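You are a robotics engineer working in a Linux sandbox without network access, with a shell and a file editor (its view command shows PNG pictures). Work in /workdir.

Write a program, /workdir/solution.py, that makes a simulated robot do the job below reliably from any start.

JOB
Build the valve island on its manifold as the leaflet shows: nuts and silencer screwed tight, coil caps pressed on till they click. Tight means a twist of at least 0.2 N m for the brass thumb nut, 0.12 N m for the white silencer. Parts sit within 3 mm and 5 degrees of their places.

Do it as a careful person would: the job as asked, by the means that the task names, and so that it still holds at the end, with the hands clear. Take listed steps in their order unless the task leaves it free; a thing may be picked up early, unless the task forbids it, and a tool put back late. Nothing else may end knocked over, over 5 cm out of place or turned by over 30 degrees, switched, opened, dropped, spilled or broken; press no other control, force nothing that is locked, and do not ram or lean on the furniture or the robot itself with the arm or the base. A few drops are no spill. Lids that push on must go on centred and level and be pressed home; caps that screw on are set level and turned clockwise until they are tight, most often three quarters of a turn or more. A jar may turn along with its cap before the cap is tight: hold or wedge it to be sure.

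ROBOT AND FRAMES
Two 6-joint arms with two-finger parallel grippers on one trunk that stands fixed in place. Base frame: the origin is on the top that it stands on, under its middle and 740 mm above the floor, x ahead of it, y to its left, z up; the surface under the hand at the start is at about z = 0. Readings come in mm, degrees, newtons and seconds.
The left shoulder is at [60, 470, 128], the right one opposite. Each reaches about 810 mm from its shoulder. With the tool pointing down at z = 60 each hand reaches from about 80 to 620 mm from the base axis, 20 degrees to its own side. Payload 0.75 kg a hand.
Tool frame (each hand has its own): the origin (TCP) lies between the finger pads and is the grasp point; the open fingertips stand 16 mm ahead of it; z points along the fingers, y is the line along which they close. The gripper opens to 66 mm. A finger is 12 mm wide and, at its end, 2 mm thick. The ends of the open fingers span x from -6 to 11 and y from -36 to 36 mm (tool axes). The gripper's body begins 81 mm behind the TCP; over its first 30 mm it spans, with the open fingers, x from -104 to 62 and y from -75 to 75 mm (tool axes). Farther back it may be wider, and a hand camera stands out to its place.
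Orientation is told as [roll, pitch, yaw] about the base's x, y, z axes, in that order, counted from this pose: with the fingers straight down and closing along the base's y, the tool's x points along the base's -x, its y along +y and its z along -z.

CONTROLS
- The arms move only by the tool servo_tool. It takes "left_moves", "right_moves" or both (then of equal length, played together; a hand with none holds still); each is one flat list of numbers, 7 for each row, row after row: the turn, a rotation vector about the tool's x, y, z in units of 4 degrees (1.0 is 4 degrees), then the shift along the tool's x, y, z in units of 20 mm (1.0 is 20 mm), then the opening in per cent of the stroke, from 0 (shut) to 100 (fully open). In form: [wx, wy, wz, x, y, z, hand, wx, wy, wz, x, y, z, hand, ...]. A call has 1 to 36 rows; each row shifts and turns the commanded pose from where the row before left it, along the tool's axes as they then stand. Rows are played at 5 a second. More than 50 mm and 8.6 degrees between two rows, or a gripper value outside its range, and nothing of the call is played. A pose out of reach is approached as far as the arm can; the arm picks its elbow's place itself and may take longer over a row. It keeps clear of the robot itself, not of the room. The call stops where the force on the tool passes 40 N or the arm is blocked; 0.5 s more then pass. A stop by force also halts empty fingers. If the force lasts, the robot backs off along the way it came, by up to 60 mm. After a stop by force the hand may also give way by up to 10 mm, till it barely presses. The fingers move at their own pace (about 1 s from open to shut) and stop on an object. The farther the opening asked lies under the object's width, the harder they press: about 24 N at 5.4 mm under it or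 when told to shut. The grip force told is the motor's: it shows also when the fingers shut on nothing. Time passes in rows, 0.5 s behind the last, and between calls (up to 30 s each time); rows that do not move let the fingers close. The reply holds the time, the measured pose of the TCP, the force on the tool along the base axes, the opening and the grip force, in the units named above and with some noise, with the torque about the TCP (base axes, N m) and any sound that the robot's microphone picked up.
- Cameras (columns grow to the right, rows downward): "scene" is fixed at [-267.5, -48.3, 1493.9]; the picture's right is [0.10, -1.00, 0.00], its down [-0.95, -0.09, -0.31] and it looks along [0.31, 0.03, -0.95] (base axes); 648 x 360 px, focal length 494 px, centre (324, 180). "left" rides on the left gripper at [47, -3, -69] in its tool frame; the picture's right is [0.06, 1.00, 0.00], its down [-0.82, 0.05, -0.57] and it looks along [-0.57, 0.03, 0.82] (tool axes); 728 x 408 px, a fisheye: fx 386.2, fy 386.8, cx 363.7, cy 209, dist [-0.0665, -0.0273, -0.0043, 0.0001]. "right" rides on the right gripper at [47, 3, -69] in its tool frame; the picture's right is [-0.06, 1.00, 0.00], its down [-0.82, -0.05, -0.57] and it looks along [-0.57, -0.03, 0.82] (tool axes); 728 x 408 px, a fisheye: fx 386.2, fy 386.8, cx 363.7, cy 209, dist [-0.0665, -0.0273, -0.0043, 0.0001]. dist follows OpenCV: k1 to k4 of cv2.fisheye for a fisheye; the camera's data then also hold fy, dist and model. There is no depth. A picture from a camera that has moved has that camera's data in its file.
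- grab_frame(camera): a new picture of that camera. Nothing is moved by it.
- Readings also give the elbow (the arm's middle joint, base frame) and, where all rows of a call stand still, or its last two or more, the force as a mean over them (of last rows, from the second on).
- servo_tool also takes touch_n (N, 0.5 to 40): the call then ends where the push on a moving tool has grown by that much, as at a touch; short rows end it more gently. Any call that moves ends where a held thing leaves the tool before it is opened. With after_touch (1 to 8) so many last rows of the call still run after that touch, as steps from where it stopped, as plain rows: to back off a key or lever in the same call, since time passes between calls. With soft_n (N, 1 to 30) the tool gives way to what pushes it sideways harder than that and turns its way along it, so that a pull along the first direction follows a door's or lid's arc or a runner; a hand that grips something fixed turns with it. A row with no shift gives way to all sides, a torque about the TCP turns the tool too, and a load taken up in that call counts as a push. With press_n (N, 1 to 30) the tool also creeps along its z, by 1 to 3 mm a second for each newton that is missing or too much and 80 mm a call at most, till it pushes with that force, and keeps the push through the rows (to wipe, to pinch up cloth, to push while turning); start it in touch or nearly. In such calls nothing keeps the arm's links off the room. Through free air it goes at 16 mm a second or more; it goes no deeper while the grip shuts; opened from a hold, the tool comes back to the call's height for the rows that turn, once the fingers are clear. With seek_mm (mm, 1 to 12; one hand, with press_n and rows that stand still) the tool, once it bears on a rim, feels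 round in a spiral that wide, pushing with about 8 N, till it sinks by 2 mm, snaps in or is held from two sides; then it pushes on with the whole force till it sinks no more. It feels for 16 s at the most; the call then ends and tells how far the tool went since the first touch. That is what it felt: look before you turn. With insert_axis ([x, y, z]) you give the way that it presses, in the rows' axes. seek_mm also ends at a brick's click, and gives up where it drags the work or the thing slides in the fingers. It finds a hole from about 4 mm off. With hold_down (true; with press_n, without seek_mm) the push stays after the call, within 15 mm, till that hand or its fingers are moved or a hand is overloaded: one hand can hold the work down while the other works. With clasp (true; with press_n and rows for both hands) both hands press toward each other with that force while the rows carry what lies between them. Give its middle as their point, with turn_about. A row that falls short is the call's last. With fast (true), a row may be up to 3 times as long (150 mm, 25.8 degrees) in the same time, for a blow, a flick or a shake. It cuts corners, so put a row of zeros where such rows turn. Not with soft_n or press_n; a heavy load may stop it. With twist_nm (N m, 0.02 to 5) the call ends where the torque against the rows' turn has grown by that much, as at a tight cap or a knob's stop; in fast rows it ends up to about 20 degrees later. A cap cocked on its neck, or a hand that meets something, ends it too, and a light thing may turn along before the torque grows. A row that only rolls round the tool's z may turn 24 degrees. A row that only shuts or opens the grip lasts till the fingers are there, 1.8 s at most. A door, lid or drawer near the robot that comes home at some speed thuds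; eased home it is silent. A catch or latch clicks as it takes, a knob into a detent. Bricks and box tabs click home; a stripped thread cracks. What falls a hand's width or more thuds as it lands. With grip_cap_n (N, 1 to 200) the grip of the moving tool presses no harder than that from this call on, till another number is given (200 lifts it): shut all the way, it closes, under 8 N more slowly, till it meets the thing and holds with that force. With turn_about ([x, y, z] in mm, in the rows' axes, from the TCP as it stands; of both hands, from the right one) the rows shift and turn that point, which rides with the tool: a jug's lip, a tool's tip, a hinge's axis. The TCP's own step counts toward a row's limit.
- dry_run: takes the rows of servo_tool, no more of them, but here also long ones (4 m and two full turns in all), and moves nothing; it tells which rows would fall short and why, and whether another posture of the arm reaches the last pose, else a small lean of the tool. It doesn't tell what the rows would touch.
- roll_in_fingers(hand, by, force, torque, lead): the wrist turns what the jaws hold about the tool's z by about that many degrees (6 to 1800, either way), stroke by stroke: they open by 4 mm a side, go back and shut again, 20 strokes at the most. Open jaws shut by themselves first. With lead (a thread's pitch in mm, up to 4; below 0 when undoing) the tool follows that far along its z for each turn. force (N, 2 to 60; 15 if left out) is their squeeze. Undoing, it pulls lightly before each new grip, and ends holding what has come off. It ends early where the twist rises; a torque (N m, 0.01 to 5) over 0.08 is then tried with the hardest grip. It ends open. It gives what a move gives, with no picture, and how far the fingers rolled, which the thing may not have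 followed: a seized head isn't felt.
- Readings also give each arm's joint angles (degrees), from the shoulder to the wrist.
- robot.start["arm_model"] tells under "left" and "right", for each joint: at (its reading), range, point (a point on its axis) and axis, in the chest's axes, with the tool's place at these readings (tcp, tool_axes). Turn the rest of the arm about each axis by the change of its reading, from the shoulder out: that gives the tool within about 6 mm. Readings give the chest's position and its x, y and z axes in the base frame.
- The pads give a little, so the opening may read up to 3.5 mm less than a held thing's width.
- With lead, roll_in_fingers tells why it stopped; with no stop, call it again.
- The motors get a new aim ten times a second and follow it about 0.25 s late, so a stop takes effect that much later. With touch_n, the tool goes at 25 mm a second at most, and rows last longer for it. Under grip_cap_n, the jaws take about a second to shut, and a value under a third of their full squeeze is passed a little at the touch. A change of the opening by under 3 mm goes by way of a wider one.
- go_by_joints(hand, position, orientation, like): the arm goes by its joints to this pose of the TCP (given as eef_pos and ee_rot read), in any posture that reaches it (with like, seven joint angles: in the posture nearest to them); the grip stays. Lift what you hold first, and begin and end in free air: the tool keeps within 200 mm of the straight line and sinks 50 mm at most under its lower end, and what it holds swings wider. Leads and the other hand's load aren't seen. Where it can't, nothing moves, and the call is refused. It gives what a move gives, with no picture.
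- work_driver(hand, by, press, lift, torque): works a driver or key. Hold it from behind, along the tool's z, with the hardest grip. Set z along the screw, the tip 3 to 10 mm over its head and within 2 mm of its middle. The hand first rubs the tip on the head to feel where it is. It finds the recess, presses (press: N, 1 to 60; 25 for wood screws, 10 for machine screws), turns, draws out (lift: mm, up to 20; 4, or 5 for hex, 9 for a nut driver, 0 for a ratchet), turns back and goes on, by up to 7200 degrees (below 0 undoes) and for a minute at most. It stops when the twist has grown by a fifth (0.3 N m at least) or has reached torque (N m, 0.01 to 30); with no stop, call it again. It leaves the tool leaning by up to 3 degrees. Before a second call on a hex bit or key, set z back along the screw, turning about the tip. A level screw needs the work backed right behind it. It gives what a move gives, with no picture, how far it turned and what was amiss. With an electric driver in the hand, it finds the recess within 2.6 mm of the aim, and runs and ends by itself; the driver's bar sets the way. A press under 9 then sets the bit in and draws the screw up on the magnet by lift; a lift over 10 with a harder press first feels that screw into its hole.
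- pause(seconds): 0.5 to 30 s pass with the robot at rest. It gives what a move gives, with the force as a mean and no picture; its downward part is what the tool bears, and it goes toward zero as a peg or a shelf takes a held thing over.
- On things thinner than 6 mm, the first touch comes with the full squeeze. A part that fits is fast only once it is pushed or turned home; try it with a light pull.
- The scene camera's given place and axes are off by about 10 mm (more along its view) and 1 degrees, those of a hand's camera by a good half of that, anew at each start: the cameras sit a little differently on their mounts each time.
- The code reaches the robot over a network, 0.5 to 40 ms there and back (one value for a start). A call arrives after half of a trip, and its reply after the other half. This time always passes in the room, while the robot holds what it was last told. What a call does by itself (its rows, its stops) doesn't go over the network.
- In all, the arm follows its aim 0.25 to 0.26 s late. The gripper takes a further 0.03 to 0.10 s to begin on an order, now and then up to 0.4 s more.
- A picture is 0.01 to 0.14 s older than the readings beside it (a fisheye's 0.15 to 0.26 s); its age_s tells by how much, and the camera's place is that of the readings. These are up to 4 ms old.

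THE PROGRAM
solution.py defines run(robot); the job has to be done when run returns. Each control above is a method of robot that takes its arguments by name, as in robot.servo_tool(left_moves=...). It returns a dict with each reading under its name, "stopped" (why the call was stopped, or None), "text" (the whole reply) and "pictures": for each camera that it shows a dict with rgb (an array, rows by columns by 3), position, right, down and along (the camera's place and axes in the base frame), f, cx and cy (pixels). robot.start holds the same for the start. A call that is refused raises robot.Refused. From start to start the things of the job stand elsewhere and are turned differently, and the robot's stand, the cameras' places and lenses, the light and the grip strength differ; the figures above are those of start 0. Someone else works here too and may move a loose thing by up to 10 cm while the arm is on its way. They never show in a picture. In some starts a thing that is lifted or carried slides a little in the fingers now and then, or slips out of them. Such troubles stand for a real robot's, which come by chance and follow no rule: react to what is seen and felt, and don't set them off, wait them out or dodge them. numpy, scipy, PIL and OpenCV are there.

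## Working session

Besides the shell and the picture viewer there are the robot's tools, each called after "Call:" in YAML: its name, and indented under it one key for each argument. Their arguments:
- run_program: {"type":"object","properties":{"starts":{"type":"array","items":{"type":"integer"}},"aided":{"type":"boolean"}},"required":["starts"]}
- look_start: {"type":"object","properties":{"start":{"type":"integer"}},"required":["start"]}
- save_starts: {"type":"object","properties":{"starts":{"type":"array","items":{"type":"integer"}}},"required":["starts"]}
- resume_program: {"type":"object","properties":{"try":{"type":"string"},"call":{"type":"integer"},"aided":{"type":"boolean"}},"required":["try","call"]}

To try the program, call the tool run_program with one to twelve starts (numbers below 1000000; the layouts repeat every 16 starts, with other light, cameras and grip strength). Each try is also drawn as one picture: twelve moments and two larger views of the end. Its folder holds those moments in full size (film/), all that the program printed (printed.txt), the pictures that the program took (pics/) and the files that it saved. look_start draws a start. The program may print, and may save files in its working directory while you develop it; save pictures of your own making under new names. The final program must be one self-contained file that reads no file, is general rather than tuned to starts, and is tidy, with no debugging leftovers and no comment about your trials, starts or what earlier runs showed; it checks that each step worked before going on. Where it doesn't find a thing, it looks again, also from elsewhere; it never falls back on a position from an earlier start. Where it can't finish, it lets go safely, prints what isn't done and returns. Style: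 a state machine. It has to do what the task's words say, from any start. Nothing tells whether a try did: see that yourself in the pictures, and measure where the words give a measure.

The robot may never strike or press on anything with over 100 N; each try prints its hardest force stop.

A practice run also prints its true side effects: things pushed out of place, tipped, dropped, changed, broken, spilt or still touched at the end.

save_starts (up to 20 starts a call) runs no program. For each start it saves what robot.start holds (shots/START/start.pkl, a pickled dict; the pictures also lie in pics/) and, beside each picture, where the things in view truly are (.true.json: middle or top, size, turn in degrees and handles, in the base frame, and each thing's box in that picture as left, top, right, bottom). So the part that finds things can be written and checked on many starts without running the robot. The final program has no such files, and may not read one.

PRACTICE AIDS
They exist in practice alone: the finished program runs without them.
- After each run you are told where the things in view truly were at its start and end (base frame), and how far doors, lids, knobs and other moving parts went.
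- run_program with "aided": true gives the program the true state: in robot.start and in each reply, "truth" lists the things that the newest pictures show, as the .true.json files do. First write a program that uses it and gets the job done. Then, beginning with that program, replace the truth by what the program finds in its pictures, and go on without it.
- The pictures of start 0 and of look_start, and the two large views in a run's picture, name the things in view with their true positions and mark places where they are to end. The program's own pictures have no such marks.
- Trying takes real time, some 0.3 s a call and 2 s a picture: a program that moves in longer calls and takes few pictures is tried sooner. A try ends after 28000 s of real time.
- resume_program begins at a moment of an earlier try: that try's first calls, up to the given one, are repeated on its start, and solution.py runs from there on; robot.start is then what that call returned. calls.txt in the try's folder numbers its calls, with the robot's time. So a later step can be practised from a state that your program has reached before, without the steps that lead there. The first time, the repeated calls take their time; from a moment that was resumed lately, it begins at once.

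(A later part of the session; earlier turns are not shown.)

```bash
cd /workdir && cat src/a_geometry.py src/b_shapes.py
```

```text
"""Builds the valve island of the leaflet with two arms and their hand cameras.

Lengths are in mm, angles in radians unless a name says degrees, poses are 4 x 4 matrices. The joint
readings are some degrees off, so each arm is first calibrated on the manifold; "world" poses are poses in
the frame that both arms then share. A state machine fetches, fits, fastens and checks one part after another.
"""
import functools
import itertools
from contextlib import suppress
from dataclasses import dataclass, field, replace

import cv2
import numpy as np
from scipy.optimize import least_squares
from scipy.spatial.transform import Rotation

cv2.setNumThreads(1)
DEG = np.pi / 180


# ------------------------------------------------------------------------------------------------ geometry

def shift(x=0.0, y=0.0, z=0.0):
    pose = np.eye(4)
    pose[:3, 3] = x, y, z
    return pose


def turn(axis, angle):
    """The turn about the x (0), y (1) or z (2) axis."""
    pose, i, j = np.eye(4), (axis + 1) % 3, (axis + 2) % 3
    pose[i, i] = pose[j, j] = np.cos(angle)
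    pose[j, i], pose[i, j] = np.sin(angle), -np.sin(angle)
    return pose


def from_vector(vector):
    """The pose with this rotation vector (first three numbers) and position (last three)."""
    pose = shift(*vector[3:])
    pose[:3, :3] = cv2.Rodrigues(np.array(vector[:3], float))[0]
    return pose


def to_vector(pose):
    return np.r_[Rotation.from_matrix(pose[:3, :3]).as_rotvec(), pose[:3, 3]]


def about(point, move):
    """The same move with its turn about this point."""
    return shift(*point) @ move @ shift(*np.negative(point))


def turn_onto(start, end):
    """The rotation vector that takes one unit vector onto another."""
    axis = np.cross(start, end)
    return axis * np.arccos(np.clip(start @ end, -1, 1)) / (np.linalg.norm(axis) + 1e-12)


def inverse(pose):
    back = np.eye(4)
    back[:3, :3] = pose[:3, :3].T
    back[:3, 3] = -back[:3, :3] @ pose[:3, 3]
    return back


def apply(pose, points):
    return np.asarray(points, float) @ pose[:3, :3].T + pose[:3, 3]


def heading(pose):
    return np.arctan2(pose[1, 0], pose[0, 0])


def tilt(pose):
    return np.arccos(np.clip(pose[2, 2], -1, 1))


def level(pose):
    return shift(*pose[:3, 3]) @ turn(2, heading(pose))


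def upright(pose):
    return tilt(pose) < 6 * DEG


def apart(a, b):
    """The level distance between two poses."""
    return np.hypot(*(a[:2, 3] - b[:2, 3]))


def straight_way(start, end, step):
    """The poses after start up to end, at most step mm and step degrees apart."""
    move = to_vector(inverse(start) @ end)
    count = 1 + int(max(np.linalg.norm(move[:3]) / DEG, np.linalg.norm(move[3:])) / step)
    return [start @ from_vector(move * k / count) for k in range(1, count + 1)]


def spread(turns_deg, shifts):
    """Six standard deviations for a pose, from one or three for its turns and for its shifts."""
    return np.r_[np.broadcast_to(turns_deg, 3) * DEG, np.broadcast_to(shifts, 3)]


def grid(*axes):
    """All triples from three lists of numbers."""
    return np.stack(np.meshgrid(*axes, indexing="ij"), -1).reshape(-1, 3)


def steps(limit, step):
    return np.arange(-(limit // step), limit // step + 1) * step


DOWN = turn(1, np.pi)
QUARTER_TURNS = [from_vector([*vector, 0, 0, 0]) for vector in Rotation.create_group("O").as_rotvec()]


def tool_pose(position, yaw=0.0, pitch=0.0):
    """Fingers down; the camera looks along yaw, and a pitch leans the fingertips toward its side."""
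    return shift(*position) @ turn(2, yaw) @ turn(1, pitch) @ DOWN


# ---------------------------------------------------------------------------------------------- kinematics

SHOULDERS = {"left": np.array([60.0, 470.0, 128.0]), "right": np.array([60.0, -470.0, 128.0])}
UPPER_ARM, ELBOW_BEND, FOREARM, HAND = 305.86, 11.227 * DEG, 300.0, 199.7
JOINT_RANGE = np.array([[-170, -95, 24, -100, 10, -168], [170, 66, 172, 100, 122, 168]]) * DEG


def forward(side, q):
    """The tool's pose at these joint angles."""
    elbow = shift(*SHOULDERS[side]) @ turn(2, q[0]) @ turn(1, q[1] + ELBOW_BEND) @ shift(z=UPPER_ARM)
    wrist = elbow @ turn(1, q[2] - ELBOW_BEND - np.pi / 2) @ shift(x=FOREARM)
    return wrist @ turn(0, q[3]) @ turn(1, q[4]) @ turn(0, q[5]) @ turn(1, np.pi / 2) @ shift(z=HAND)


def joints_for(side, tool):
    """The joint angles for this pose of the tool; the arm is stretched where the pose is too far."""
    wrist = tool[:3, 3] - HAND * tool[:3, 2] - SHOULDERS[side]
    reach = min(np.linalg.norm(wrist), UPPER_ARM + FOREARM - 1e-6)
    at_shoulder = np.arccos((UPPER_ARM ** 2 + reach ** 2 - FOREARM ** 2) / (2 * UPPER_ARM * reach))
    at_elbow = np.arccos((UPPER_ARM ** 2 + FOREARM ** 2 - reach ** 2) / (2 * UPPER_ARM * FOREARM))
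    waist = np.arctan2(wrist[1], wrist[0])
    shoulder = np.arctan2(np.hypot(*wrist[:2]), wrist[2]) - at_shoulder - ELBOW_BEND
    elbow = np.pi - at_elbow + ELBOW_BEND
    rest = turn(1, np.pi / 2 - shoulder - elbow) @ turn(2, -waist) @ tool @ turn(1, -np.pi / 2)
    return np.array([waist, shoulder, elbow, np.arctan2(rest[1, 0], -rest[2, 0]),
                     np.arccos(np.clip(rest[0, 0], -1, 1)), np.arctan2(rest[0, 1], rest[0, 2])])


def tool_reading(reply, side):
    pose = shift(*reply[side + "_eef_pos"])
    pose[:3, :3] = Rotation.from_euler("xyz", reply[side + "_ee_rot"], degrees=True).as_matrix()
    return pose @ DOWN


def camera_reading(data):
    pose = shift(*data["position"])
    pose[:3, :3] = Rotation.from_matrix(np.c_[data["right"], data["down"], data["along"]]).as_matrix()
    return pose
from a_geometry import *


# -------------------------------------------------------------------------------------------------- shapes

# How the colour changes from inside a thing to outside it.
TONES = {"any": (0, 0, 0), "dark": (0.58, 0.58, 0.58), "light": (-0.58, -0.58, -0.58), "green": (1, -1, 0),
         "yellow": (-0.5, -0.5, 1), "brass": (-1, 0, 1)}
UP = np.array([0.0, 0.0, 1.0])


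class Shape:
    """Boxes and upright posts, with points along the edges that a camera may see of them.

    Each edge point has six vectors: its place, the edge's direction, the normals of the two faces that meet
    there, the way out of the thing and the tone.
    """

    def __init__(self, step=1.0):
        """Straight edges get a point every step, round ones every mm."""
        self.step, self.boxes, self.posts, self.edges = step, [], [], np.zeros((0, 6, 3))

    def members(self, pose):
        """The (shape, pose) pairs that may hide this one's edges."""
        return [(self, pose)] if self.boxes or self.posts else []

    def line(self, start, end, face, other, out, tone):
        start, end = np.array(start, float), np.array(end, float)
        count = max(2, round(np.linalg.norm(end - start) / self.step))
        places = start + np.outer((np.arange(count) + 0.5) / count, end - start)
        rows = np.broadcast_arrays(places, (end - start) / np.linalg.norm(end - start), face, other, out, TONES[tone])
        self.edges = np.r_[self.edges, np.stack(rows, 1)]
        return self

    def rim(self, x, y, z, radius, tone, facing=1, wall=0):
        """A level circle; without a wall it is the mouth of a hole."""
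        count = max(12, round(2 * np.pi * radius))
        angles = np.arange(count) * 2 * np.pi / count
        out = np.c_[np.cos(angles), np.sin(angles), 0 * angles]
        rows = np.broadcast_arrays(out * radius + (x, y, z), np.cross(UP, out), facing * UP, wall * out,
                                   out + wall * facing * UP, TONES[tone])
        self.edges = np.r_[self.edges, np.stack(rows, 1)]
        return self

    def box(self, xs, ys, zs, tone=None):
        ends, axes = np.array([xs, ys, zs], float).T, np.eye(3)
        self.boxes.append(ends)
        for a, i, j in itertools.product(range(3), (0, 1), (0, 1)) if tone else ():
            b, c = (a + 1) % 3, (a + 2) % 3
            corners = ends.copy()
            corners[:, b], corners[:, c] = ends[i, b], ends[j, c]
            face, other = (2 * i - 1) * axes[b], (2 * j - 1) * axes[c]
            self.line(*corners, face, other, face + other, tone)
        return self

    def post(self, x, y, zs, radius, tone=None, rims=(True, True)):
        self.posts.append((np.array([x, y], float), zs, radius, tone))
        for z, facing, wanted in zip(zs, (-1, 1), rims):
            if tone and wanted:
                self.rim(x, y, z, radius, tone, facing, wall=1)
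        return self

    def edges_from(self, eye):
        """Place, direction, way out and tone of the edge points that face this eye."""
        place, along, face, other, out, tone = self.edges.transpose(1, 0, 2)
        first, second = ((eye - place) * face).sum(1) > 0, ((eye - place) * other).sum(1) > 0
        rows = [np.stack([place, along, out, tone * (first != second)[:, None]], 1)[first | second]]
        for centre, zs, radius, tone in self.posts:
            way = eye[:2] - centre
            if tone and np.hypot(*way) > 1.3 * radius:
                heights = np.arange(zs[0] + self.step / 2, zs[1], self.step)
                for sign in (-1, 1):
                    angle = np.arctan2(way[1], way[0]) + sign * np.arccos(radius / np.hypot(*way))
                    out = np.array([np.cos(angle), np.sin(angle), 0])
                    places = np.r_[centre, 0] + radius * out + np.outer(heights, UP)
                    rows.append(np.stack(np.broadcast_arrays(places, UP, out, TONES[tone]), 1))
        return np.concatenate(rows)

    def solids(self):
        """The boxes' low and high corners; the posts' middles, feet, tops and radii."""
        boxes = np.reshape(self.boxes, (-1, 2, 3))
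        posts = np.reshape([(*centre, *zs, radius) for centre, zs, radius, _ in self.posts], (-1, 5))
        return boxes[:, 0], boxes[:, 1], posts[:, :2], *posts[:, 2:].T

    def bounds(self):
        """The middle and half the size of a box round the solids."""
        lows, highs, middles, feet, tops, radii = self.solids
        corners = np.r_[lows, highs, np.c_[middles - radii[:, None], feet], np.c_[middles + radii[:, None], tops]]
        return (corners.min(0) + corners.max(0)) / 2, np.ptp(corners, axis=0) / 2

    def hides(self, eye, points, grow):
        """Which points lie behind or inside the solids, seen from the eye."""
        lows, highs, middles, feet, tops, radii = self.solids
        rays = points - eye + 1e-9
        a, b = (lows - grow - eye) / rays[:, None], (highs + grow - eye) / rays[:, None]
        square, starts = (rays[:, :2] ** 2).sum(1, keepdims=True), eye[:2] - middles
        nearest = -rays[:, :2] @ starts.T / square
        half = np.sqrt(np.maximum(nearest ** 2 - ((starts ** 2).sum(1) - (radii + grow) ** 2) / square, 0))
        c, d = (feet - grow - eye[2]) / rays[:, 2:], (tops + grow - eye[2]) / rays[:, 2:]
        enter = np.hstack([np.minimum(a, b).max(2), np.maximum(nearest - half, np.minimum(c, d))])
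        leave = np.hstack([np.maximum(a, b).min(2), np.minimum(nearest + half, np.maximum(c, d))])
        return ((leave > enter) & (enter < 1) & (leave > 0)).any(1)

    def distance(self, points):
        """How far each point is from the solids; below zero inside them."""
        lows, highs, middles, feet, tops, radii = self.solids
        points = points[:, None]
        beside = np.linalg.norm(points[..., :2] - middles, axis=2) - radii
        above = np.maximum(feet - points[..., 2], points[..., 2] - tops)
        beyond = np.hstack([np.maximum(lows - points, points - highs), np.dstack([beside, above, beside - 1e3])])
        return (np.linalg.norm(np.maximum(beyond, 0), axis=2) + np.minimum(beyond.max(2), 0)).min(1)


class Group:
    """Several (shape, pose) pairs that are looked for as one."""

    def __init__(self, things):
        self.things = things

    def members(self, pose):
        return [(shape, pose @ own) for shape, own in self.things]

    def edges_from(self, eye):
        parts = [(shape.edges_from(apply(inverse(pose), eye)), pose) for shape, pose in self.things]
        return np.concatenate([np.hstack([apply(pose, rows[:, :1]), rows[:, 1:3] @ pose[:3, :3].T, rows[:, 3:]])
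                               for rows, pose in parts])


# The world's origin is on the table under the manifold's middle, with x toward its back and y to the left.
DECK = 32.0
STATIONS = (72.0, 24.0, -24.0, -72.0)
STUD_X, STUD_Y, STUD_SHOULDER, STUD_TOP = -22.0, 120.0, DECK + 26.3, DECK + 50.0
EXHAUST = (27.0, -120.0)
DOWEL_TOP = DECK + 10.7
PLATE_HEIGHT, VALVE_HEIGHT, COIL_HEIGHT, BAR_HEIGHT, REST_HEIGHT = 4.0, 23.0, 30.0, 8.0, 8.0
TUBE_X, TUBE_TOP = 17.0, 63.0
PLUG_SPAN, PIN_TOP = 30, 24.0  # A coil's length with its plug, and a height just over the plug's pins.


def manifold_shape():
    shape = Shape(4).box((-44.9, 44.9), (-144.8, 144.8), (0, DECK), "dark").rim(*EXHAUST, DECK, 6.5, "dark")
    shape.box((-60, -45), (-90, 90), (8, 24)).box((-15, 15), (-170, 170), (0, 7))
    for y in STATIONS:
        for x in (-14, 0, 14):
            shape.rim(x, y, DECK + 0.3, 3.27, "dark")
        for x in (-28, 28):
            shape.post(x, y, (DECK, DOWEL_TOP), 2.5)
    for y in (-STUD_Y, STUD_Y):
        shape.post(STUD_X, y, (DECK, STUD_SHOULDER), 6.9, "any", rims=(False, True))
        shape.post(STUD_X, y, (STUD_SHOULDER, STUD_TOP), 2.9, "any", rims=(False, False))
    return shape


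def plate_shape():
    shape = Shape().box((-34.85, 34.85), (-12.9, 12.9), (0.5, PLATE_HEIGHT - 0.5), "green")
    for x, radius in ((-28, 3.17), (-14, 4.1), (0, 4.1), (14, 4.1), (28, 3.17)):
        shape.rim(x, 0, PLATE_HEIGHT - 0.5, radius, "any")
    return shape


def valve_shape():
    shape = Shape().box((-34.75, 34.75), (-12.8, 12.8), (0, VALVE_HEIGHT), "any")
    shape.box((32.2, 34.75), (-12.8, 12.8), (VALVE_HEIGHT, 26), "any")
    shape.post(TUBE_X, 0, (VALVE_HEIGHT, TUBE_TOP - 2), 4.47, "any", rims=(True, False))
    return shape.rim(TUBE_X, 0, TUBE_TOP - 0.6, 3.6, "any")


def coil_shape():
    shape = Shape().box((-13.87, 13.87), (-12.87, 12.87), (0, COIL_HEIGHT), "any").rim(0, 0, COIL_HEIGHT, 5.2, "any")
    shape.rim(0, 0, 0, 5.2, "any", facing=-1).box((-17.9, -13.87), (-8.8, 8.8), (8.3, 25.9), "any")
    shape.box((-24.9, -17.9), (-2.8, 2.8), (11.6, 12.4), "brass")
    for y in (-5, 5):
        shape.box((-24.9, -17.9), (y - 0.4, y + 0.4), (16.3, 22), "brass")
    return shape


def bar_shape():
    shape = Shape(5).box((-133.9, 133.9), (-7.93, 7.93), (0.2, BAR_HEIGHT - 0.2), "any")
    return shape.rim(-STUD_Y, 0, BAR_HEIGHT, 3.55, "any").rim(STUD_Y, 0, BAR_HEIGHT, 3.55, "any")


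def cap_shape():
    shape = Shape().post(0, 0, (0, 12.2), 9.47, "yellow").post(0, 0, (12.2, 14), 8.05)
    return shape.rim(0, 0, 14, 8.05, "any").rim(0, 0, 0, 4.8, "any", facing=-1)


def nut_shape():
    shape = Shape().post(0, 0, (0, 6.5), 7, "any", rims=(True, False)).post(0, 0, (6.5, 15), 12.55, "brass", rims=(True, False))
    return shape.post(0, 0, (15, 15.8), 11.8).rim(0, 0, 15.8, 12.1, "any").rim(0, 0, 15.8, 3.35, "any")


def silencer_shape():
    shape = Shape().post(0, 0, (0, 10), 6, "dark", rims=(True, False)).post(0, 0, (10, 17), 11.4)
    return shape.post(0, 0, (17, 49.6), 11.47, "any").rim(0, 0, 51.1, 9.9, "any")


def rest_shape():
    """The wooden rest of the clamp bar, which lies along its x on two cross pieces."""
    shape = Shape(3).box((-79, 79), (-7.6, 7.6), (0, 4.5), "yellow")
    return shape.box((-91, -79), (-20, 20), (0, REST_HEIGHT), "yellow").box((79, 91), (-20, 20), (0, REST_HEIGHT), "yellow")


def leaflet_shape():
    """The board in its own plane: x runs up it from the middle of its foot."""
    shape = Shape(4).box((0, 297), (-211, 211), (-4, 0))
    for start, end, out in (((0, -210), (0, 210), (-1, 0, 0)), ((0, 210), (297, 210), (0, 1, 0)),
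                            ((0, -210), (297, -210), (0, -1, 0))):
        shape.line((*start, 0), (*end, 0), UP, 0, out, "light")
    return shape


def robot_shape():
    """The mast, and the room that the robot keeps free round the arms' feet, in its base frame."""
    shape = Shape().post(-10, 0, (0, 45), 50).post(-10, 0, (45, 100), 38).post(-15, 0, (100, 700), 22)
    for x, y, _ in SHOULDERS.values():
        shape.post(x, y, (0, 92), 100).post(x, y, (92, 170), 55)
    return shape


TIPS = np.array([4.0, 0.0, 16.0])  # The point between the fingertips, in the tool's frame.


def finger_shape(width):
    """Three sharp edges of each finger, in the tool's frame."""
    shape = Shape()
    for sign in (-1, 1):
        y = sign * width / 2
        for start, end, out in (((9, y, 16), (-1, y, 16), UP),
                                ((-1.8, y + sign * 0.15, 14), (-15.6, y + sign * 4, -23.5), (-1, 0, 0)),
                                ((9.2, y + sign * 2.7, 14), (14, y + sign * 13.5, -10.5), (1, sign, 0))):
            shape.line(start, end, -UP, 0, out, "dark")
    return shape


def finger_corners(width, sign, z):
    """The corners of a cut through one finger, in the tool's frame."""
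    back = 16 - z
    return [(x, sign * (width / 2 + y), z) for x in (-1.2 - 0.37 * back, 9 + 0.2 * back)
            for y in (0.1 * back, 2 + 0.44 * back)]


@functools.lru_cache
def hand_points(width):
    """Points over the fingers, their rail, the two camera cases and the wrist, in the tool's frame."""
    boxes = [((-22, 22), (-77, 77), (-104, -79)), ((22, 60), (-11, 11), (-91, -71)),
             ((-112, -38), (-22, 22), (-138, -90)), ((-38, 38), (-38, 38), (-220, -104))]
    points = [grid(*(np.linspace(low, high, (high - low) // 18 + 2) for low, high in box)) for box in boxes]
    for sign, back in itertools.product((-1, 1), (0, 4, 9, 15, 22, 30, 39, 49, 60, 72)):
        ys = sign * (width / 2 + np.linspace(0.1 * back, min(2 + 0.44 * back, 28), 2 + back // 25))
        points.append(grid(np.linspace(-1.2 - 0.37 * back, 9 + 0.27 * back, 3 + back // 12), ys, [16 - back]))
    return np.concatenate(points)


def clearance(points, things, limit=20.0):
    """How near the points come to any of these (shape, pose) pairs, up to the limit."""
    for shape, pose in things:
        (middle, half), local = shape.bounds, apply(inverse(pose), points)
        near = local[(np.abs(local - middle) < half + max(limit, 0)).all(1)]
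        limit = min(limit, shape.distance(near).min()) if len(near) else limit
    return limit


MANIFOLD, LEAFLET, BAR_REST, ROBOT = manifold_shape(), leaflet_shape(), rest_shape(), robot_shape()
LEAFLET_LEAN = shift(z=4) @ turn(1, -61 * DEG)
TABLE = np.array([[-415.0, -590.0], [365.0, 590.0]])

# Colours against the table's grey: the ranges of red, green and blue as shares of the greatest, and of that.
COLOURS = {"green": ((0, 0.78), (1, 1), (0, 0.85), (0.25, 9)), "blue": ((0, 0.75), (0, 0.9), (1, 1), (0.3, 9)),
           "yellow": ((0.88, 1), (0.85, 1), (0, 0.62), (0.4, 9)), "brass": ((0.95, 1), (0.6, 1), (0, 0.78), (0.3, 9)),
           "white": ((0.85, 1), (0.85, 1), (0.8, 1), (1.05, 9)), "grey": ((0.85, 1), (0.85, 1), (0.85, 1), (0.62, 9)),
           "black": ((0.8, 1), (0.8, 1), (0.8, 1), (0, 0.85)), "steel": ((0.93, 1), (0.85, 1), (0.75, 1), (0.2, 1.3))}


@dataclass(eq=False)
class Kind:
    """A kind of part. Its frame is at its foot, with x along its length; the fingers close along its y."""
    name: str
    count: int
    shape: Shape
    colour: str
    length: float
    width: float
    top: float
    ends: int  # How many turns about z leave it alike; 0 if it is round.
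    patches: list  # Where its top shows its colour.
    middle: float  # How far over its foot the middle of its main body is.
    hold: float  # How far over its foot the fingertips take it.
    entry: float  # How far over its seat it first meets what guides it.
    handles: tuple  # Where a fallen one can be pinched: x, z, the axis along which the fingers close, and its size there.
    falls: tuple = ()  # How else it can lie, as an axis and degrees; the first is half-way back to upright.
    places: tuple = (0,)  # Where along it the fingertips may take it.
    leans: tuple = (0, -15, 15)  # The hand's pitches in degrees with which it can be fitted.
    raised: float = 0.0  # How far over the table it may lie.
    short: float = 0.0  # How far over its seat it may stop before it is let go, screwed or pressed.
    twist: float = 0.0  # The twist in N m that makes it tight.
    squeeze: float = 200.0  # The most that the fingers press while they turn it; they slip before its thread strips.

    def points(self):
        """Points over its solids."""
        middle, half = self.shape.bounds
        points = middle + grid(*(np.linspace(-size, size, int(size / 3) + 2) for size in half))
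        return points[self.shape.distance(points) < 2]

    def body(self):
        """Its main body alone, which looks alike several ways round."""
        zs, length, width = (2 * self.middle - self.top, self.top), self.length / 2, self.width / 2
        return Shape(2).box((-length, length), (-width, width), zs, "any") if self.ends else Shape().post(0, 0, zs, width, "any")

    def twins(self):
        """The turns that leave its main body much the same, but not the whole part."""
        size = np.array([self.length, self.width, self.top])
        turns = [each for each in QUARTER_TURNS if np.abs(np.abs(each[:3, :3]) @ size - size).max() < 5.5]
        different = {np.rint(each[:3, :3] if self.ends else each[:3, 2]).astype(int).tobytes(): each for each in turns}
        return [about(self.middle * UP, each) for each in different.values()]

    def lying(self, pose):
        """The part turned as in this pose, with the middle of its body over the origin and touching the table."""
        x, y, _ = apply(pose, self.middle * UP)
        return shift(-x, -y, -apply(pose, self.points)[:, 2].min()) @ pose

    def postures(self):
        return [np.eye(4)] + [self.lying(turn(axis, angle * DEG)) for axis, angle in self.falls]


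def valve_kind(name, colour):
    return Kind(name, 2, valve_shape(), colour, 70, 26, VALVE_HEIGHT, 1, list(itertools.product(range(-28, 9, 6), (-8, 0, 8))),
                middle=11.5, hold=10, entry=8, places=(0, -6, 8, -14), falls=((1, -90), (0, 90), (0, -90), (1, 90), (1, -142)),
                handles=((0, 12, 1, 26), (-18, 12, 1, 26), (18, 12, 1, 26), (TUBE_X, 46, 0, 9), (TUBE_X, 46, 1, 9)))


RING = [(np.cos(a), np.sin(a)) for a in np.arange(8) * np.pi / 4]
PLATE = Kind("seal plate", 4, plate_shape(), "green", 70, 26, PLATE_HEIGHT, 2,
             list(itertools.product(range(-28, 29, 7), (-8.5, 8.5))), middle=2, hold=-1, entry=11, raised=14, short=3.5,
             handles=((0, 2, 1, 26), (-22, 2, 1, 26), (22, 2, 1, 26), (0, 2, 2, 3), (-22, 2, 2, 3), (22, 2, 2, 3)))
BLUE_VALVE, SILVER_VALVE = valve_kind("blue valve", "blue"), valve_kind("silver valve", "grey")
BAR = Kind("clamp bar", 1, bar_shape(), "steel", 268, 16, BAR_HEIGHT, 2, [(x, 0) for x in range(-108, 109, 9)],
           middle=4, hold=0.5, entry=STUD_TOP - DECK - PLATE_HEIGHT - VALVE_HEIGHT, leans=(-10,), raised=4, handles=((0, 4, 1, 16),))
NUT = Kind("brass nut", 2, nut_shape(), "brass", 25, 25, 16, 0, [(8 * x, 8 * y) for x, y in RING],
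           middle=11, hold=5, entry=15, places=(-4,), short=6, twist=0.2, handles=((0, 11, 1, 25),), falls=((1, 90), (1, 50), (1, 180)))
SILENCER = Kind("silencer", 1, silencer_shape(), "white", 23, 23, 51, 0, [(5 * x, 5 * y) for x, y in RING],
                middle=34, hold=35, entry=8, places=(-4,), short=3.5, twist=0.12, squeeze=24,
                handles=((0, 38, 1, 23),), falls=((1, 90), (1, 180)))
COIL = Kind("coil", 4, coil_shape(), "black", 28, 26, COIL_HEIGHT, 1, [(9 * x, 9 * y) for x, y in RING],
            middle=15, hold=13, entry=TUBE_TOP - VALVE_HEIGHT, handles=((0, 15, 1, 26), (0, 15, 2, 30)),
            falls=((1, 90), (0, 90), (0, -90), (1, 180), (1, -56)))
CAP = Kind("coil cap", 4, cap_shape(), "yellow", 19, 19, 14, 0, [(0, 0)] + [(3 * x, 3 * y) for x, y in RING],
           middle=7, hold=3, entry=10, short=3, handles=((0, 7, 1, 19), (0, 7, 2, 14)), falls=((1, 90), (1, 180)))
KINDS = (PLATE, BLUE_VALVE, CAP, NUT, BAR, COIL, SILENCER, SILVER_VALVE)


def leaflet_steps():
    """The kinds of part and their seats in the world, in the leaflet's order."""
    plate_top = DECK + PLATE_HEIGHT
    valve_top = plate_top + VALVE_HEIGHT
    valves = (BLUE_VALVE, SILVER_VALVE, SILVER_VALVE, BLUE_VALVE)
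    return [*((PLATE, shift(0, y, DECK)) for y in STATIONS),
            *((kind, shift(0, y, plate_top)) for kind, y in zip(valves, STATIONS)),
            (BAR, shift(STUD_X, 0, valve_top) @ turn(2, np.pi / 2)),
            *((NUT, shift(STUD_X, y, valve_top + BAR_HEIGHT)) for y in (STUD_Y, -STUD_Y)),
            (SILENCER, shift(*EXHAUST, DECK - 8)),
            *((COIL, shift(TUBE_X, y, valve_top)) for y in STATIONS),
            *((CAP, shift(TUBE_X, y, valve_top + COIL_HEIGHT)) for y in STATIONS)]
```

```bash
cd /workdir && cat src/c_vision.py
```

```text
from b_shapes import *


# -------------------------------------------------------------------------------------------------- vision

class Picture:
    """A picture of a hand's fisheye camera, with the camera's pose and the pixels that show no finger."""

    def __init__(self, data, pose, mount, width, grey=150.0):
        self.rgb, self.pose, self.grey, self.kept_slopes = data["rgb"], pose, grey, {}
        self.focal, self.centre, self.bend = np.array([data["f"], data["fy"]]), (data["cx"], data["cy"]), data["dist"]
        self.smooth = cv2.GaussianBlur(self.rgb.astype(np.float32), (0, 0), 0.8)
        self.clear = np.zeros(self.rgb.shape[:2], np.uint8)
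        cv2.circle(self.clear, tuple(map(int, self.centre)), 352, 1, -1)
        self.clear[:3], self.clear[-3:] = 0, 0
        for sign, z in itertools.product((-1, 1), np.arange(16, -56, -8)) if mount is not None else ():
            corners = finger_corners(width, sign, z) + finger_corners(width, sign, z - 8)
            outline = cv2.convexHull(self.project(apply(pose @ inverse(mount), corners)).astype(np.int32))
            cv2.fillConvexPoly(self.clear, outline, 0)
            cv2.polylines(self.clear, [outline], True, 0, 7)

    @property
    def eye(self):
        return self.pose[:3, 3]

    def project(self, points):
        local = (points - self.eye) @ self.pose[:3, :3]
        radius = np.hypot(local[..., 0], local[..., 1]) + 1e-9
        angle = np.minimum(np.arctan2(radius, local[..., 2]), 1.3)
        square, k = angle * angle, self.bend
        scale = angle * (1 + square * (k[0] + square * (k[1] + square * (k[2] + square * k[3])))) / radius
        return local[..., :2] * scale[..., None] * self.focal + self.centre

    def shows(self, pixels):
        return read_at(self.clear, pixels, cv2.INTER_NEAREST) > 0

    def colours(self, points):
        """The colours at these places against the table's grey, and which of the places are in view."""
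        pixels = self.project(points)
        return (read_at(self.smooth, pixels) / self.grey).astype(np.float32), self.shows(pixels)

    def slopes(self, blur):
        """How the blurred colours change across and down the picture."""
        if blur not in self.kept_slopes:
            soft = cv2.GaussianBlur(self.smooth, (0, 0), blur)
            self.kept_slopes = {blur: [cv2.Sobel(soft, -1, *way) / 8 * self.clear[..., None] for way in ((1, 0), (0, 1))]}
        return self.kept_slopes[blur]

    def hidden(self, points, things, grow):
        """Which points lie behind any of these (shape, pose) pairs."""
        behind = np.zeros(len(points), bool)
        if len(points) and things:
            middle = points.mean(0)
            sight, size = middle - self.eye, np.linalg.norm(points - middle, axis=1).max() + grow
            for shape, pose in things:
                centre, half = shape.bounds
                way = apply(pose, centre) - self.eye
                if np.linalg.norm(way - sight * min(1, way @ sight / (sight @ sight))) < np.linalg.norm(half) + size:
                    back = inverse(pose)
                    behind |= shape.hides(apply(back, self.eye), apply(back, points), grow)
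        return behind

    def edge_rows(self, shape, pose, others=(), every=1):
        """The shape's edge points that are in view, in its own frame."""
        rows = shape.edges_from(apply(inverse(pose), self.eye))[::every]
        rows = rows[self.shows(self.project(apply(pose, rows[:, 0])))]
        places = apply(pose, rows[:, 0])
        return rows[~(self.hidden(places, shape.members(pose), -0.25) | self.hidden(places, others, 0.3))]

    def trace(self, rows, pose):
        """The places of these edge points, their pixels, their outward normals in the picture and their tones."""
        places = apply(pose, rows[:, :1] + 0.1 * rows[:, :3] * [[0], [1], [1]])
        pixels, along, out = self.project(places).transpose(1, 0, 2)
        normals = (along - pixels)[:, ::-1] * (1, -1)
        normals /= np.linalg.norm(normals, axis=1, keepdims=True) + 1e-12
        normals[(normals * (out - pixels)).sum(1) < 0] *= -1
        return places[:, 0], pixels, normals, rows[:, 3]

    def edges(self, shape, pose, others=(), every=1):
        return self.trace(self.edge_rows(shape, pose, others, every), pose)

    def nearest_edges(self, pixels, normals, tones, reach):
        """How far along each normal the likeliest edge of that tone lies, and how sharp it is (0 to 1)."""
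        steps = np.arange(-reach - 1.5, reach + 1.6, 0.5)
        colours = read_at(self.smooth, pixels[:, None] + normals[:, None] * steps[:, None], cv2.INTER_CUBIC)
        rise = toned(colours[:, 2:] - colours[:, :-2], tones[:, None])
        before, at, after, steps = rise[:, :-2], rise[:, 1:-1], rise[:, 2:], steps[2:-2]
        sharp = np.where((at > before) & (at >= after) & (at > 1.5), at / (np.abs(at) + 8), 0)
        best = np.arange(len(at)), (sharp * np.exp(-(steps / reach) ** 2)).argmax(1)
        bend = np.minimum(before[best] - 2 * at[best] + after[best], -1e-6)
        return np.where(sharp[best] > 0, steps[best[1]] + 0.25 * (before - after)[best] / bend, 0), sharp[best]


def read_at(image, pixels, mode=cv2.INTER_LINEAR):
    if pixels.size == 0:
        return np.zeros(pixels.shape[:-1] + image.shape[2:], image.dtype)
    grid = pixels.astype(np.float32).reshape(-1, pixels.shape[-2], 2)
    return cv2.remap(image, grid, None, mode).reshape(pixels.shape[:-1] + image.shape[2:])


def toned(change, tones, plain=1.0):
    """A colour change measured along the tone, or its size where there is no tone."""
    return np.where(tones.any(-1), (change * tones).sum(-1), plain * np.linalg.norm(change, axis=-1))


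@dataclass
class Fit:
    """A pose, what the edges say of it (an information matrix in its own axes) and the share of them found."""
    pose: np.ndarray
    information: np.ndarray
    support: float
    points: int

    @property
    def evidence(self):
        return (self.support - 0.4) * self.points


def fit(views, pose, doubt, others=(), reaches=(6, 4, 3, 2, 2), about=None):
    """Moves the pose till the shapes' edges lie on those of the pictures; views are (picture, shape) pairs.

    doubt holds the standard deviations of the pose's departure from about (by default, where it starts).
    """
    about, prior = pose if about is None else about, np.diag(1 / doubt ** 2)
    for count, reach in enumerate(reaches):
        if count % 3 == 0:
            in_view = [(picture, picture.edge_rows(shape, pose, others)) for picture, shape in views]
        rows = []
        for picture, edge_rows in in_view:
            places, pixels, normals, tones = picture.trace(edge_rows, pose)
            pulls = ((picture.project(places + 0.01 * pose[:3, :3].T[:, None]) - pixels) * normals).sum(2).T / 0.01
            if len(places):
                rows.append(np.c_[np.cross(apply(inverse(pose), places), pulls), pulls,
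                                  np.stack(picture.nearest_edges(pixels, normals, tones, reach), 1)])
        if not rows:
            return Fit(pose, np.zeros((6, 6)), 0.0, 0)
        rows = np.concatenate(rows)
        slopes, gaps, sharp = rows[:, :6], rows[:, 6], rows[:, 7]
        departure, step = to_vector(inverse(about) @ pose), np.zeros(6)
        for scale in np.maximum(reach / np.arange(2, 6), 0.5):
            weights = sharp / (1 + ((gaps - slopes @ step) / scale) ** 2) ** 2 / (2 * scale) ** 2
            information = slopes.T @ (slopes * weights[:, None])
            step = np.linalg.solve(information + prior, slopes.T @ (weights * gaps) - prior @ departure)
        pose = pose @ from_vector(step)
    found = (np.abs(gaps - slopes @ step) < 1) * np.minimum(2 * sharp, 1)
    return Fit(pose, information, found.mean(), len(found))


def scan(views, poses, offsets, blur, others=(), every=2):
    """For each pose, the offset that lays the shapes best on the pictures' edges: (score, pose), best first."""
    results = []
    for pose in poses:
        total, count = np.zeros(len(offsets)), 1
        for picture, shape in views:
            across, down = picture.slopes(blur)
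            places, _, normals, tones = picture.edges(shape, pose, others, every)
            pixels = picture.project(places + offsets[:, None])
            rise = toned(read_at(across, pixels) * normals[:, :1] + read_at(down, pixels) * normals[:, 1:], tones, 0.5)
            total, count = total + (rise / (np.abs(rise) + 2)).sum(1), count + len(places)
        results.append((total.max() / count, shift(*offsets[total.argmax()]) @ pose))
    return sorted(results, key=lambda result: -result[0])


def adjoint(pose):
    """Carries a small turn and shift from the pose's axes into those that it is given in."""
    matrix = np.kron(np.eye(2), pose[:3, :3])
    matrix[3:, :3] = np.cross(pose[:3, 3], pose[:3, :3].T).T
    return matrix


def find_manifold(picture):
    """Searches the middle of the table, in a picture whose pose is only roughly known."""
    views, cells = [(picture, MANIFOLD)], np.arange(-105, 106, 70)
    poses = [shift(320 + x, y) @ turn(2, yaw * DEG) for x, y, yaw in grid(cells, cells, steps(20, 4))]
    starts = scan(views, poses, grid(steps(35, 5), steps(35, 5), [0]), blur=2.5, every=6)
    return max((fit(views, pose, spread(5, 30), reaches=(14, 12, 10, 8, 6, 4, 3, 2, 2)) for _, pose in starts[:14]),
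               key=lambda found: found.support)


def find_leaflet(pictures):
    """The pose of the board, which leans back behind the manifold."""
    poses = [shift(x=150) @ turn(2, yaw * DEG) @ LEAFLET_LEAN for yaw in steps(12, 1.5)]
    return scan([(picture, LEAFLET) for picture in pictures], poses, grid(steps(60, 3), steps(120, 6), [0]), 3, every=4)[0][1]


def find_bar_rest(pictures):
    """The pose of the rest, which lies before the manifold."""
    poses = [shift(x=-125) @ turn(2, (90 + yaw) * DEG) for yaw in steps(6, 2)]
    return scan([(picture, BAR_REST) for picture in pictures], poses, grid(steps(30, 2), steps(40, 2), [0]), 2, every=4)[0][1]


def has_colour(colours, name):
    most = colours.max(-1, keepdims=True)
    values, (low, high) = np.concatenate([colours / (most + 1e-9), most], -1), np.transpose(COLOURS[name])
    return ((values >= low - 1e-4) & (values <= high + 1e-4)).all(-1)


def outline_scores(picture, kind, points, scale):
    """How well the outline and colour of the kind's top show round each point of a square grid, and at what yaw."""
    colours, seen = picture.colours(points)
    coloured = has_colour(colours, kind.colour) & seen
    layers = np.dstack([np.log(colours + 0.05), coloured]).astype(np.float32)
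    layers[~seen, :3] = np.nan
    long, wide, middle = kind.length / scale, kind.width / scale, (len(points) - 1) / 2
    best, best_yaw = np.zeros((2, *seen.shape), np.float32)
    span = 1 if not kind.ends else 90 if kind.length < 1.2 * kind.width else 180
    for yaw in np.arange(0, span, min(12, 900 / kind.length)) if coloured.sum() > 0.3 * long * wide else ():
        rotate = cv2.getRotationMatrix2D((middle, middle), -yaw, 1)
        turned = cv2.warpAffine(layers, rotate, seen.shape)
        score = cv2.blur(turned[..., 3], (round(0.7 * wide), round(0.8 * long)))
        for way, half, size in ((0, long / 2, (round(0.7 * wide), 1)), (1, wide / 2, (1, round(0.8 * long)))):
            change = cv2.transform(cv2.absdiff(np.roll(turned, 1, way), np.roll(turned, -1, way)), np.c_[1.0, 1, 1, 0])
            cv2.patchNaNs(change, 0)
            side = cv2.blur(change / (change + 0.3), size)
            ends = np.roll(side, round(half), way) * np.roll(side, -round(half), way)
            score *= np.sqrt(np.maximum(ends, 0))
        score = cv2.warpAffine(score, rotate, seen.shape, flags=cv2.WARP_INVERSE_MAP + cv2.INTER_LINEAR)
        best_yaw[score > best] = yaw * DEG
        best = np.maximum(best, score)
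    return best, best_yaw, seen


def spot(pictures, kind, height, others, near=None):
    """Poses at this height where the pictures agree that such a part may stand; near a pose, if one is given."""
    scale, radius = 3.0 if kind.length > 50 else 2.0, 370 if near is None else 200
    size = np.r_[np.ptp(TABLE, axis=0) / scale + 1].astype(int)
    total, views, best, best_yaw = np.zeros((4, *size), np.float32)
    axis = steps(radius, scale)
    for picture in pictures:
        middle = np.round(((picture.pose if near is None else near)[:2, 3] - TABLE[0]) / scale).astype(int)
        x, y = TABLE[0] + scale * middle
        points = grid(x + axis, y + axis, [kind.top + height]).reshape(len(axis), len(axis), 3)
        score, yaw, seen = outline_scores(picture, kind, points, scale)
        coarse = points[::5, ::5]
        free = ~picture.hidden(coarse.reshape(-1, 3), others, -4).reshape(coarse.shape[:2])
        seen &= cv2.resize(free.astype(np.uint8), seen.shape, interpolation=cv2.INTER_NEAREST) > 0
        weight = cv2.erode(seen.astype(np.float32), np.ones((round(20 / scale),) * 2))
        weight *= (np.hypot(*np.meshgrid(axis, axis)) < radius) / np.linalg.norm(points - picture.eye, axis=2) ** 3
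        onto_table = np.c_[np.eye(2), middle[::-1] - len(axis) // 2]
        score, yaw, weight = (cv2.warpAffine(layer, onto_table, size[::-1], flags=cv2.INTER_NEAREST)
                              for layer in (score, yaw, weight))
        total += weight * cv2.GaussianBlur(cv2.dilate(score, np.ones((3, 3))), (3, 3), 0)
        views += weight
        best_yaw = np.where(weight * score ** 3 > best, yaw, best_yaw)
        best = np.maximum(best, weight * score ** 3)
    score = total / (views + 0.2 / 400 ** 3)
    peaks = np.argwhere((score > 0.12) & (score == cv2.dilate(score, np.ones((9, 9)))))
    return [(score[i, j], shift(*TABLE[0] + (scale * i, scale * j), height) @ turn(2, best_yaw[i, j])) for i, j in peaks]


def spot_bar(pictures, others):
    """Poses where a dark ridge of the bar's size crosses the table."""
    axis = steps(660, 3)
    points = grid(axis, axis, [BAR_HEIGHT]).reshape(len(axis), len(axis), 3)
    on_table = ((points[..., :2] > TABLE[0]) & (points[..., :2] < TABLE[1])).all(2)
    shade, nearest = np.full(on_table.shape, np.nan, np.float32), np.full(on_table.shape, 550.0)
    for picture in pictures:
        colours, seen = picture.colours(points)
        distance = np.linalg.norm(points - picture.eye, axis=2)
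        seen &= on_table & (distance < nearest)
        seen[seen] = ~picture.hidden(points[seen], others, 3)
        shade[seen], nearest[seen] = np.log(colours[seen].mean(1) + 0.05), distance[seen]
    found, middle = [], (len(axis) - 1) / 2
    for yaw in np.arange(0, 180, 1.5):
        turned = cv2.warpAffine(shade, cv2.getRotationMatrix2D((middle, middle), -yaw, 1), shade.shape)
        beside, inside = ([np.roll(turned, way * cells, 1) for way in (-1, 1)] for cells in (5, 1))
        ridge = np.minimum(*beside) - np.maximum(*inside)
        score = cv2.blur(np.nan_to_num(ridge / (np.abs(ridge) + 0.1)), (3, round(BAR.length / 3)))
        i, j = np.unravel_index(score.argmax(), score.shape)
        found.append((score[i, j], turn(2, yaw * DEG) @ shift(axis[i], axis[j], BAR.raised)))
    return found


def spot_fallen(pictures, kind, others, last):
    """Poses at any height where a dropped part may lie; those near the ground and its last pose, if any, score best."""
    if kind is BAR:
        start = shift(x=-80) @ turn(2, np.pi / 2) if last is None else shift(z=-last[2, 3]) @ level(last)
        poses = [start @ turn(2, yaw * DEG) @ turn(1, pitch * DEG) for yaw in steps(16, 2) for pitch in steps(15, 3)]
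        offsets = grid([0], steps(80, 2.5), np.arange(0, 70, 3.5)) @ start[:3, :3].T
        return scan([(picture, kind.shape) for picture in pictures], poses, offsets, 2.5, every=5)
    seeds, half = [], min(kind.top, kind.width) / 2
    outline = replace(kind, length=2 * (kind.top - kind.middle), ends=2) if kind is SILENCER else kind
    for height in (-40, -30, -20, -10, 0, 10, 21, DECK, 45, 59, 72):
        for score, pose in spot(pictures, outline, height, others, last) if 3 < kind.top + height < 95 else ():
            middle = apply(pose, [(kind.top - half) * UP])
            room = min(middle[0, 2], clearance(middle, others, 100))
            if room > max(half - 5, 0):
                cost = max(0, room - half - 8) / 100 + (0 if last is None else apart(pose, last) / 600)
                seeds.append((score - cost, pose))
    return seeds


def weigh_colour(found, pictures, kind, others):
    """Lowers a fit's support where too little of the part's top, or of a fallen one's body, has its colour."""
    stands, share = tilt(found.pose) < 20 * DEG, 0.0
    points = apply(found.pose, [(x, y, kind.top + 0.5 if stands else kind.middle) for x, y in kind.patches])
    for picture in pictures:
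        colours, seen = picture.colours(points)
        seen &= ~picture.hidden(points, [(kind.shape, found.pose)] * stands + others, 0)
        share = max(share, has_colour(colours[seen], kind.colour).sum() / max(seen.sum(), 0.4 * len(points)))
    return replace(found, support=found.support * min(1.0, share / (0.7 if stands else 0.5)))


def examine(pictures, kind, pose, others, slack=6.0):
    """Fits a loose part that stands within slack of this pose. Its support counts its colour too."""
    views = [(picture, kind.shape) for picture in pictures]
    if kind is BAR:
        poses = [pose @ turn(2, yaw * DEG) @ turn(1, pitch * DEG) for yaw in steps(3, 1) for pitch in steps(2.5, 2.5)]
        offsets = grid(steps(3 * slack, 3), steps(slack + 4, 1.25), steps(4, 4))
        starts = [start @ shift(z=4) @ turn(0, roll * DEG) @ shift(z=-4) for roll in (0, -28, 28)
                  for _, start in scan(views, poses, offsets @ level(pose)[:3, :3].T, 1.2, others, every=3)[:2]]
    else:
        swing = min((slack + 4) / kind.length, 0.4) if kind.ends else 0
        poses = [pose @ turn(2, yaw) for yaw in steps(swing, 0.08)]
        starts = [scan(views, poses, grid(steps(slack, 1.2), steps(slack, 1.2), [0]), 1.5, others, every=3)[0][1], pose]
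    doubt = spread((3, 2, 3) if kind is BAR or not upright(pose) else (0.4, 0.4, 5), (5, 5, 6 if kind.raised else 2))
    found = max((fit(views, start, doubt, others, reaches=(5, 3, 2, 2)) for start in starts),
                key=lambda each: each.support - 0.12 * tilt(each.pose))
    if kind is BAR:
        slid = scan(views, [found.pose], np.outer(steps(60, 1), found.pose[:3, 0]), 1.2, others, every=1)[0][1]
        found = max(found, fit(views, slid, doubt, others, reaches=(5, 3, 2, 2)), key=lambda each: each.support)
    return weigh_colour(found, pictures, kind, others)


def identify(pictures, kind, pose, others):
    """Examines the part each way round that the outline of its top allows, and takes the likeliest."""
    count = 1 if kind.ends != 1 or not upright(pose) else 4 if kind is COIL else 2
    fits = [examine(pictures, kind, pose @ turn(2, 2 * np.pi * k / count), others) for k in range(count)]
    return max(fits, key=lambda each: each.evidence)


def examine_fallen(pictures, kind, pose, others, slanted):
    """Fits a part that lies flat on any side near this pose, or slanted too: first its body, then which way round it is."""
    views, middle = [(picture, kind.body) for picture in pictures], kind.middle * UP
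    rolls, reach = range(0, 180 if kind is PLATE else 90 if kind.ends else 1, 30), max(9, kind.length / 5)
    turns = grid(range(0, 360, 18), (0, 25, 50, 75), rolls) if slanted else grid(range(0, 180, 15), (0, 90), [0])
    poses = [pose @ about(middle, turn(2, yaw) @ turn(1, pitch) @ turn(0, roll)) for yaw, pitch, roll in turns * DEG]
    fits = []
    for _, start in scan(views, poses, grid(*[steps(reach, reach / 3)] * 3), 3, others, every=3)[:6 if slanted else 2]:
        for size in (12, 12, 6, 6):
            poses = [start] + [start @ about(middle, turn(axis, way * size * DEG)) for axis in range(3) for way in (-1, 1)]
            start = scan(views, poses, grid(*[steps(size / 3, size / 6)] * 3), size / 4, others)[0][1]
        fits.append(fit(views, start, spread(8, 5), others))
    found = max(fits, key=lambda each: each.evidence)
    if found.support > 0.4:
        poses = [pose for pose in (found.pose @ twin for twin in kind.twins) if kind.falls or pose[2, 2] >= 0]
        fits = [fit([(picture, kind.shape) for picture in pictures], pose, spread(5, 4), others) for pose in poses]
        found = max(fits, key=lambda each: each.evidence)
    return weigh_colour(found, pictures, kind, others)


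class Calibration:
    """Where an arm's tool and camera truly are in the world, given its joint readings."""

    DOUBT = np.r_[np.array([30, 0.5, 0.5, 4, 4, 4]) * DEG, 1000, 1000, 15]
    WOBBLE = spread(0.12, 0.35)

    def __init__(self, side, told_mount):
        self.side, self.told_mount, self.seen_mount = side, told_mount, told_mount
        self.sightings, self.grey = [], 150.0
        self.adopt(np.zeros(15))

    def adopt(self, values):
        """The values: the base's yaw, five joint offsets, the base's place, the camera's move on its mount."""
        self.values, self.offsets = values, np.r_[0, values[1:6]]
        self.base = shift(*values[6:9]) @ turn(2, values[0])
        self.mount = from_vector(values[9:]) @ self.seen_mount

    def tool(self, q):
        return self.base @ forward(self.side, q + self.offsets)

    def joints(self, tool):
        return joints_for(self.side, inverse(self.base) @ tool) - self.offsets

    def joints_in(self, data):
        return joints_for(self.side, camera_reading(data) @ inverse(self.told_mount))

    def picture(self, data, width):
        return Picture(data, self.tool(self.joints_in(data)) @ self.mount, self.mount, width, self.grey)

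    def see_fingers(self, shots):
        """Finds the camera's place on the tool from (picture data, opening) pairs."""
        views = [(Picture(data, self.told_mount, None, width), finger_shape(width)) for data, width in shots]
        start = scan(views, [np.eye(4)], grid(steps(12, 1), steps(12, 1), steps(24, 2)), blur=2.5, every=4)[0][1]
        found = fit(views, start, spread(0.6, 8), reaches=(10, 8, 6, 4, 3, 2, 2))
        self.seen_mount = inverse(found.pose) @ self.told_mount
        self.adopt(self.values)
        return found.support > 0.6

    def see_manifold(self, data, picture, found):
        """Adds a view in which the manifold was found, and fits the values to all such views."""
        camera = inverse(found.pose) @ picture.pose
        carry = adjoint(inverse(camera))
        covariance = carry @ np.linalg.inv(found.information + np.diag(1 / spread(5, 30) ** 2)) @ carry.T
        weights = np.linalg.inv(np.linalg.cholesky(covariance + np.diag(self.WOBBLE ** 2)))
        if not self.sightings:
            base = inverse(shift(*found.pose[:2, 3]) @ turn(2, heading(found.pose)))
            self.adopt(np.r_[heading(base), np.zeros(5), base[:3, 3], np.zeros(6)])
        self.sightings.append((self.joints_in(data), camera, weights))

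        def misfit(values):
            self.adopt(values)
            gaps = [w @ to_vector(inverse(self.tool(q) @ self.mount) @ seen) for q, seen, w in self.sightings]
            return np.concatenate([*gaps, values[:9] / self.DOUBT, values[9:] / spread(0.3, 0.25)])

        scale = np.r_[[DEG] * 6, [4] * 3, spread(1, 4)]
        self.adopt(least_squares(misfit, self.values, loss="soft_l1", x_scale=scale, ftol=1e-4).x)
```

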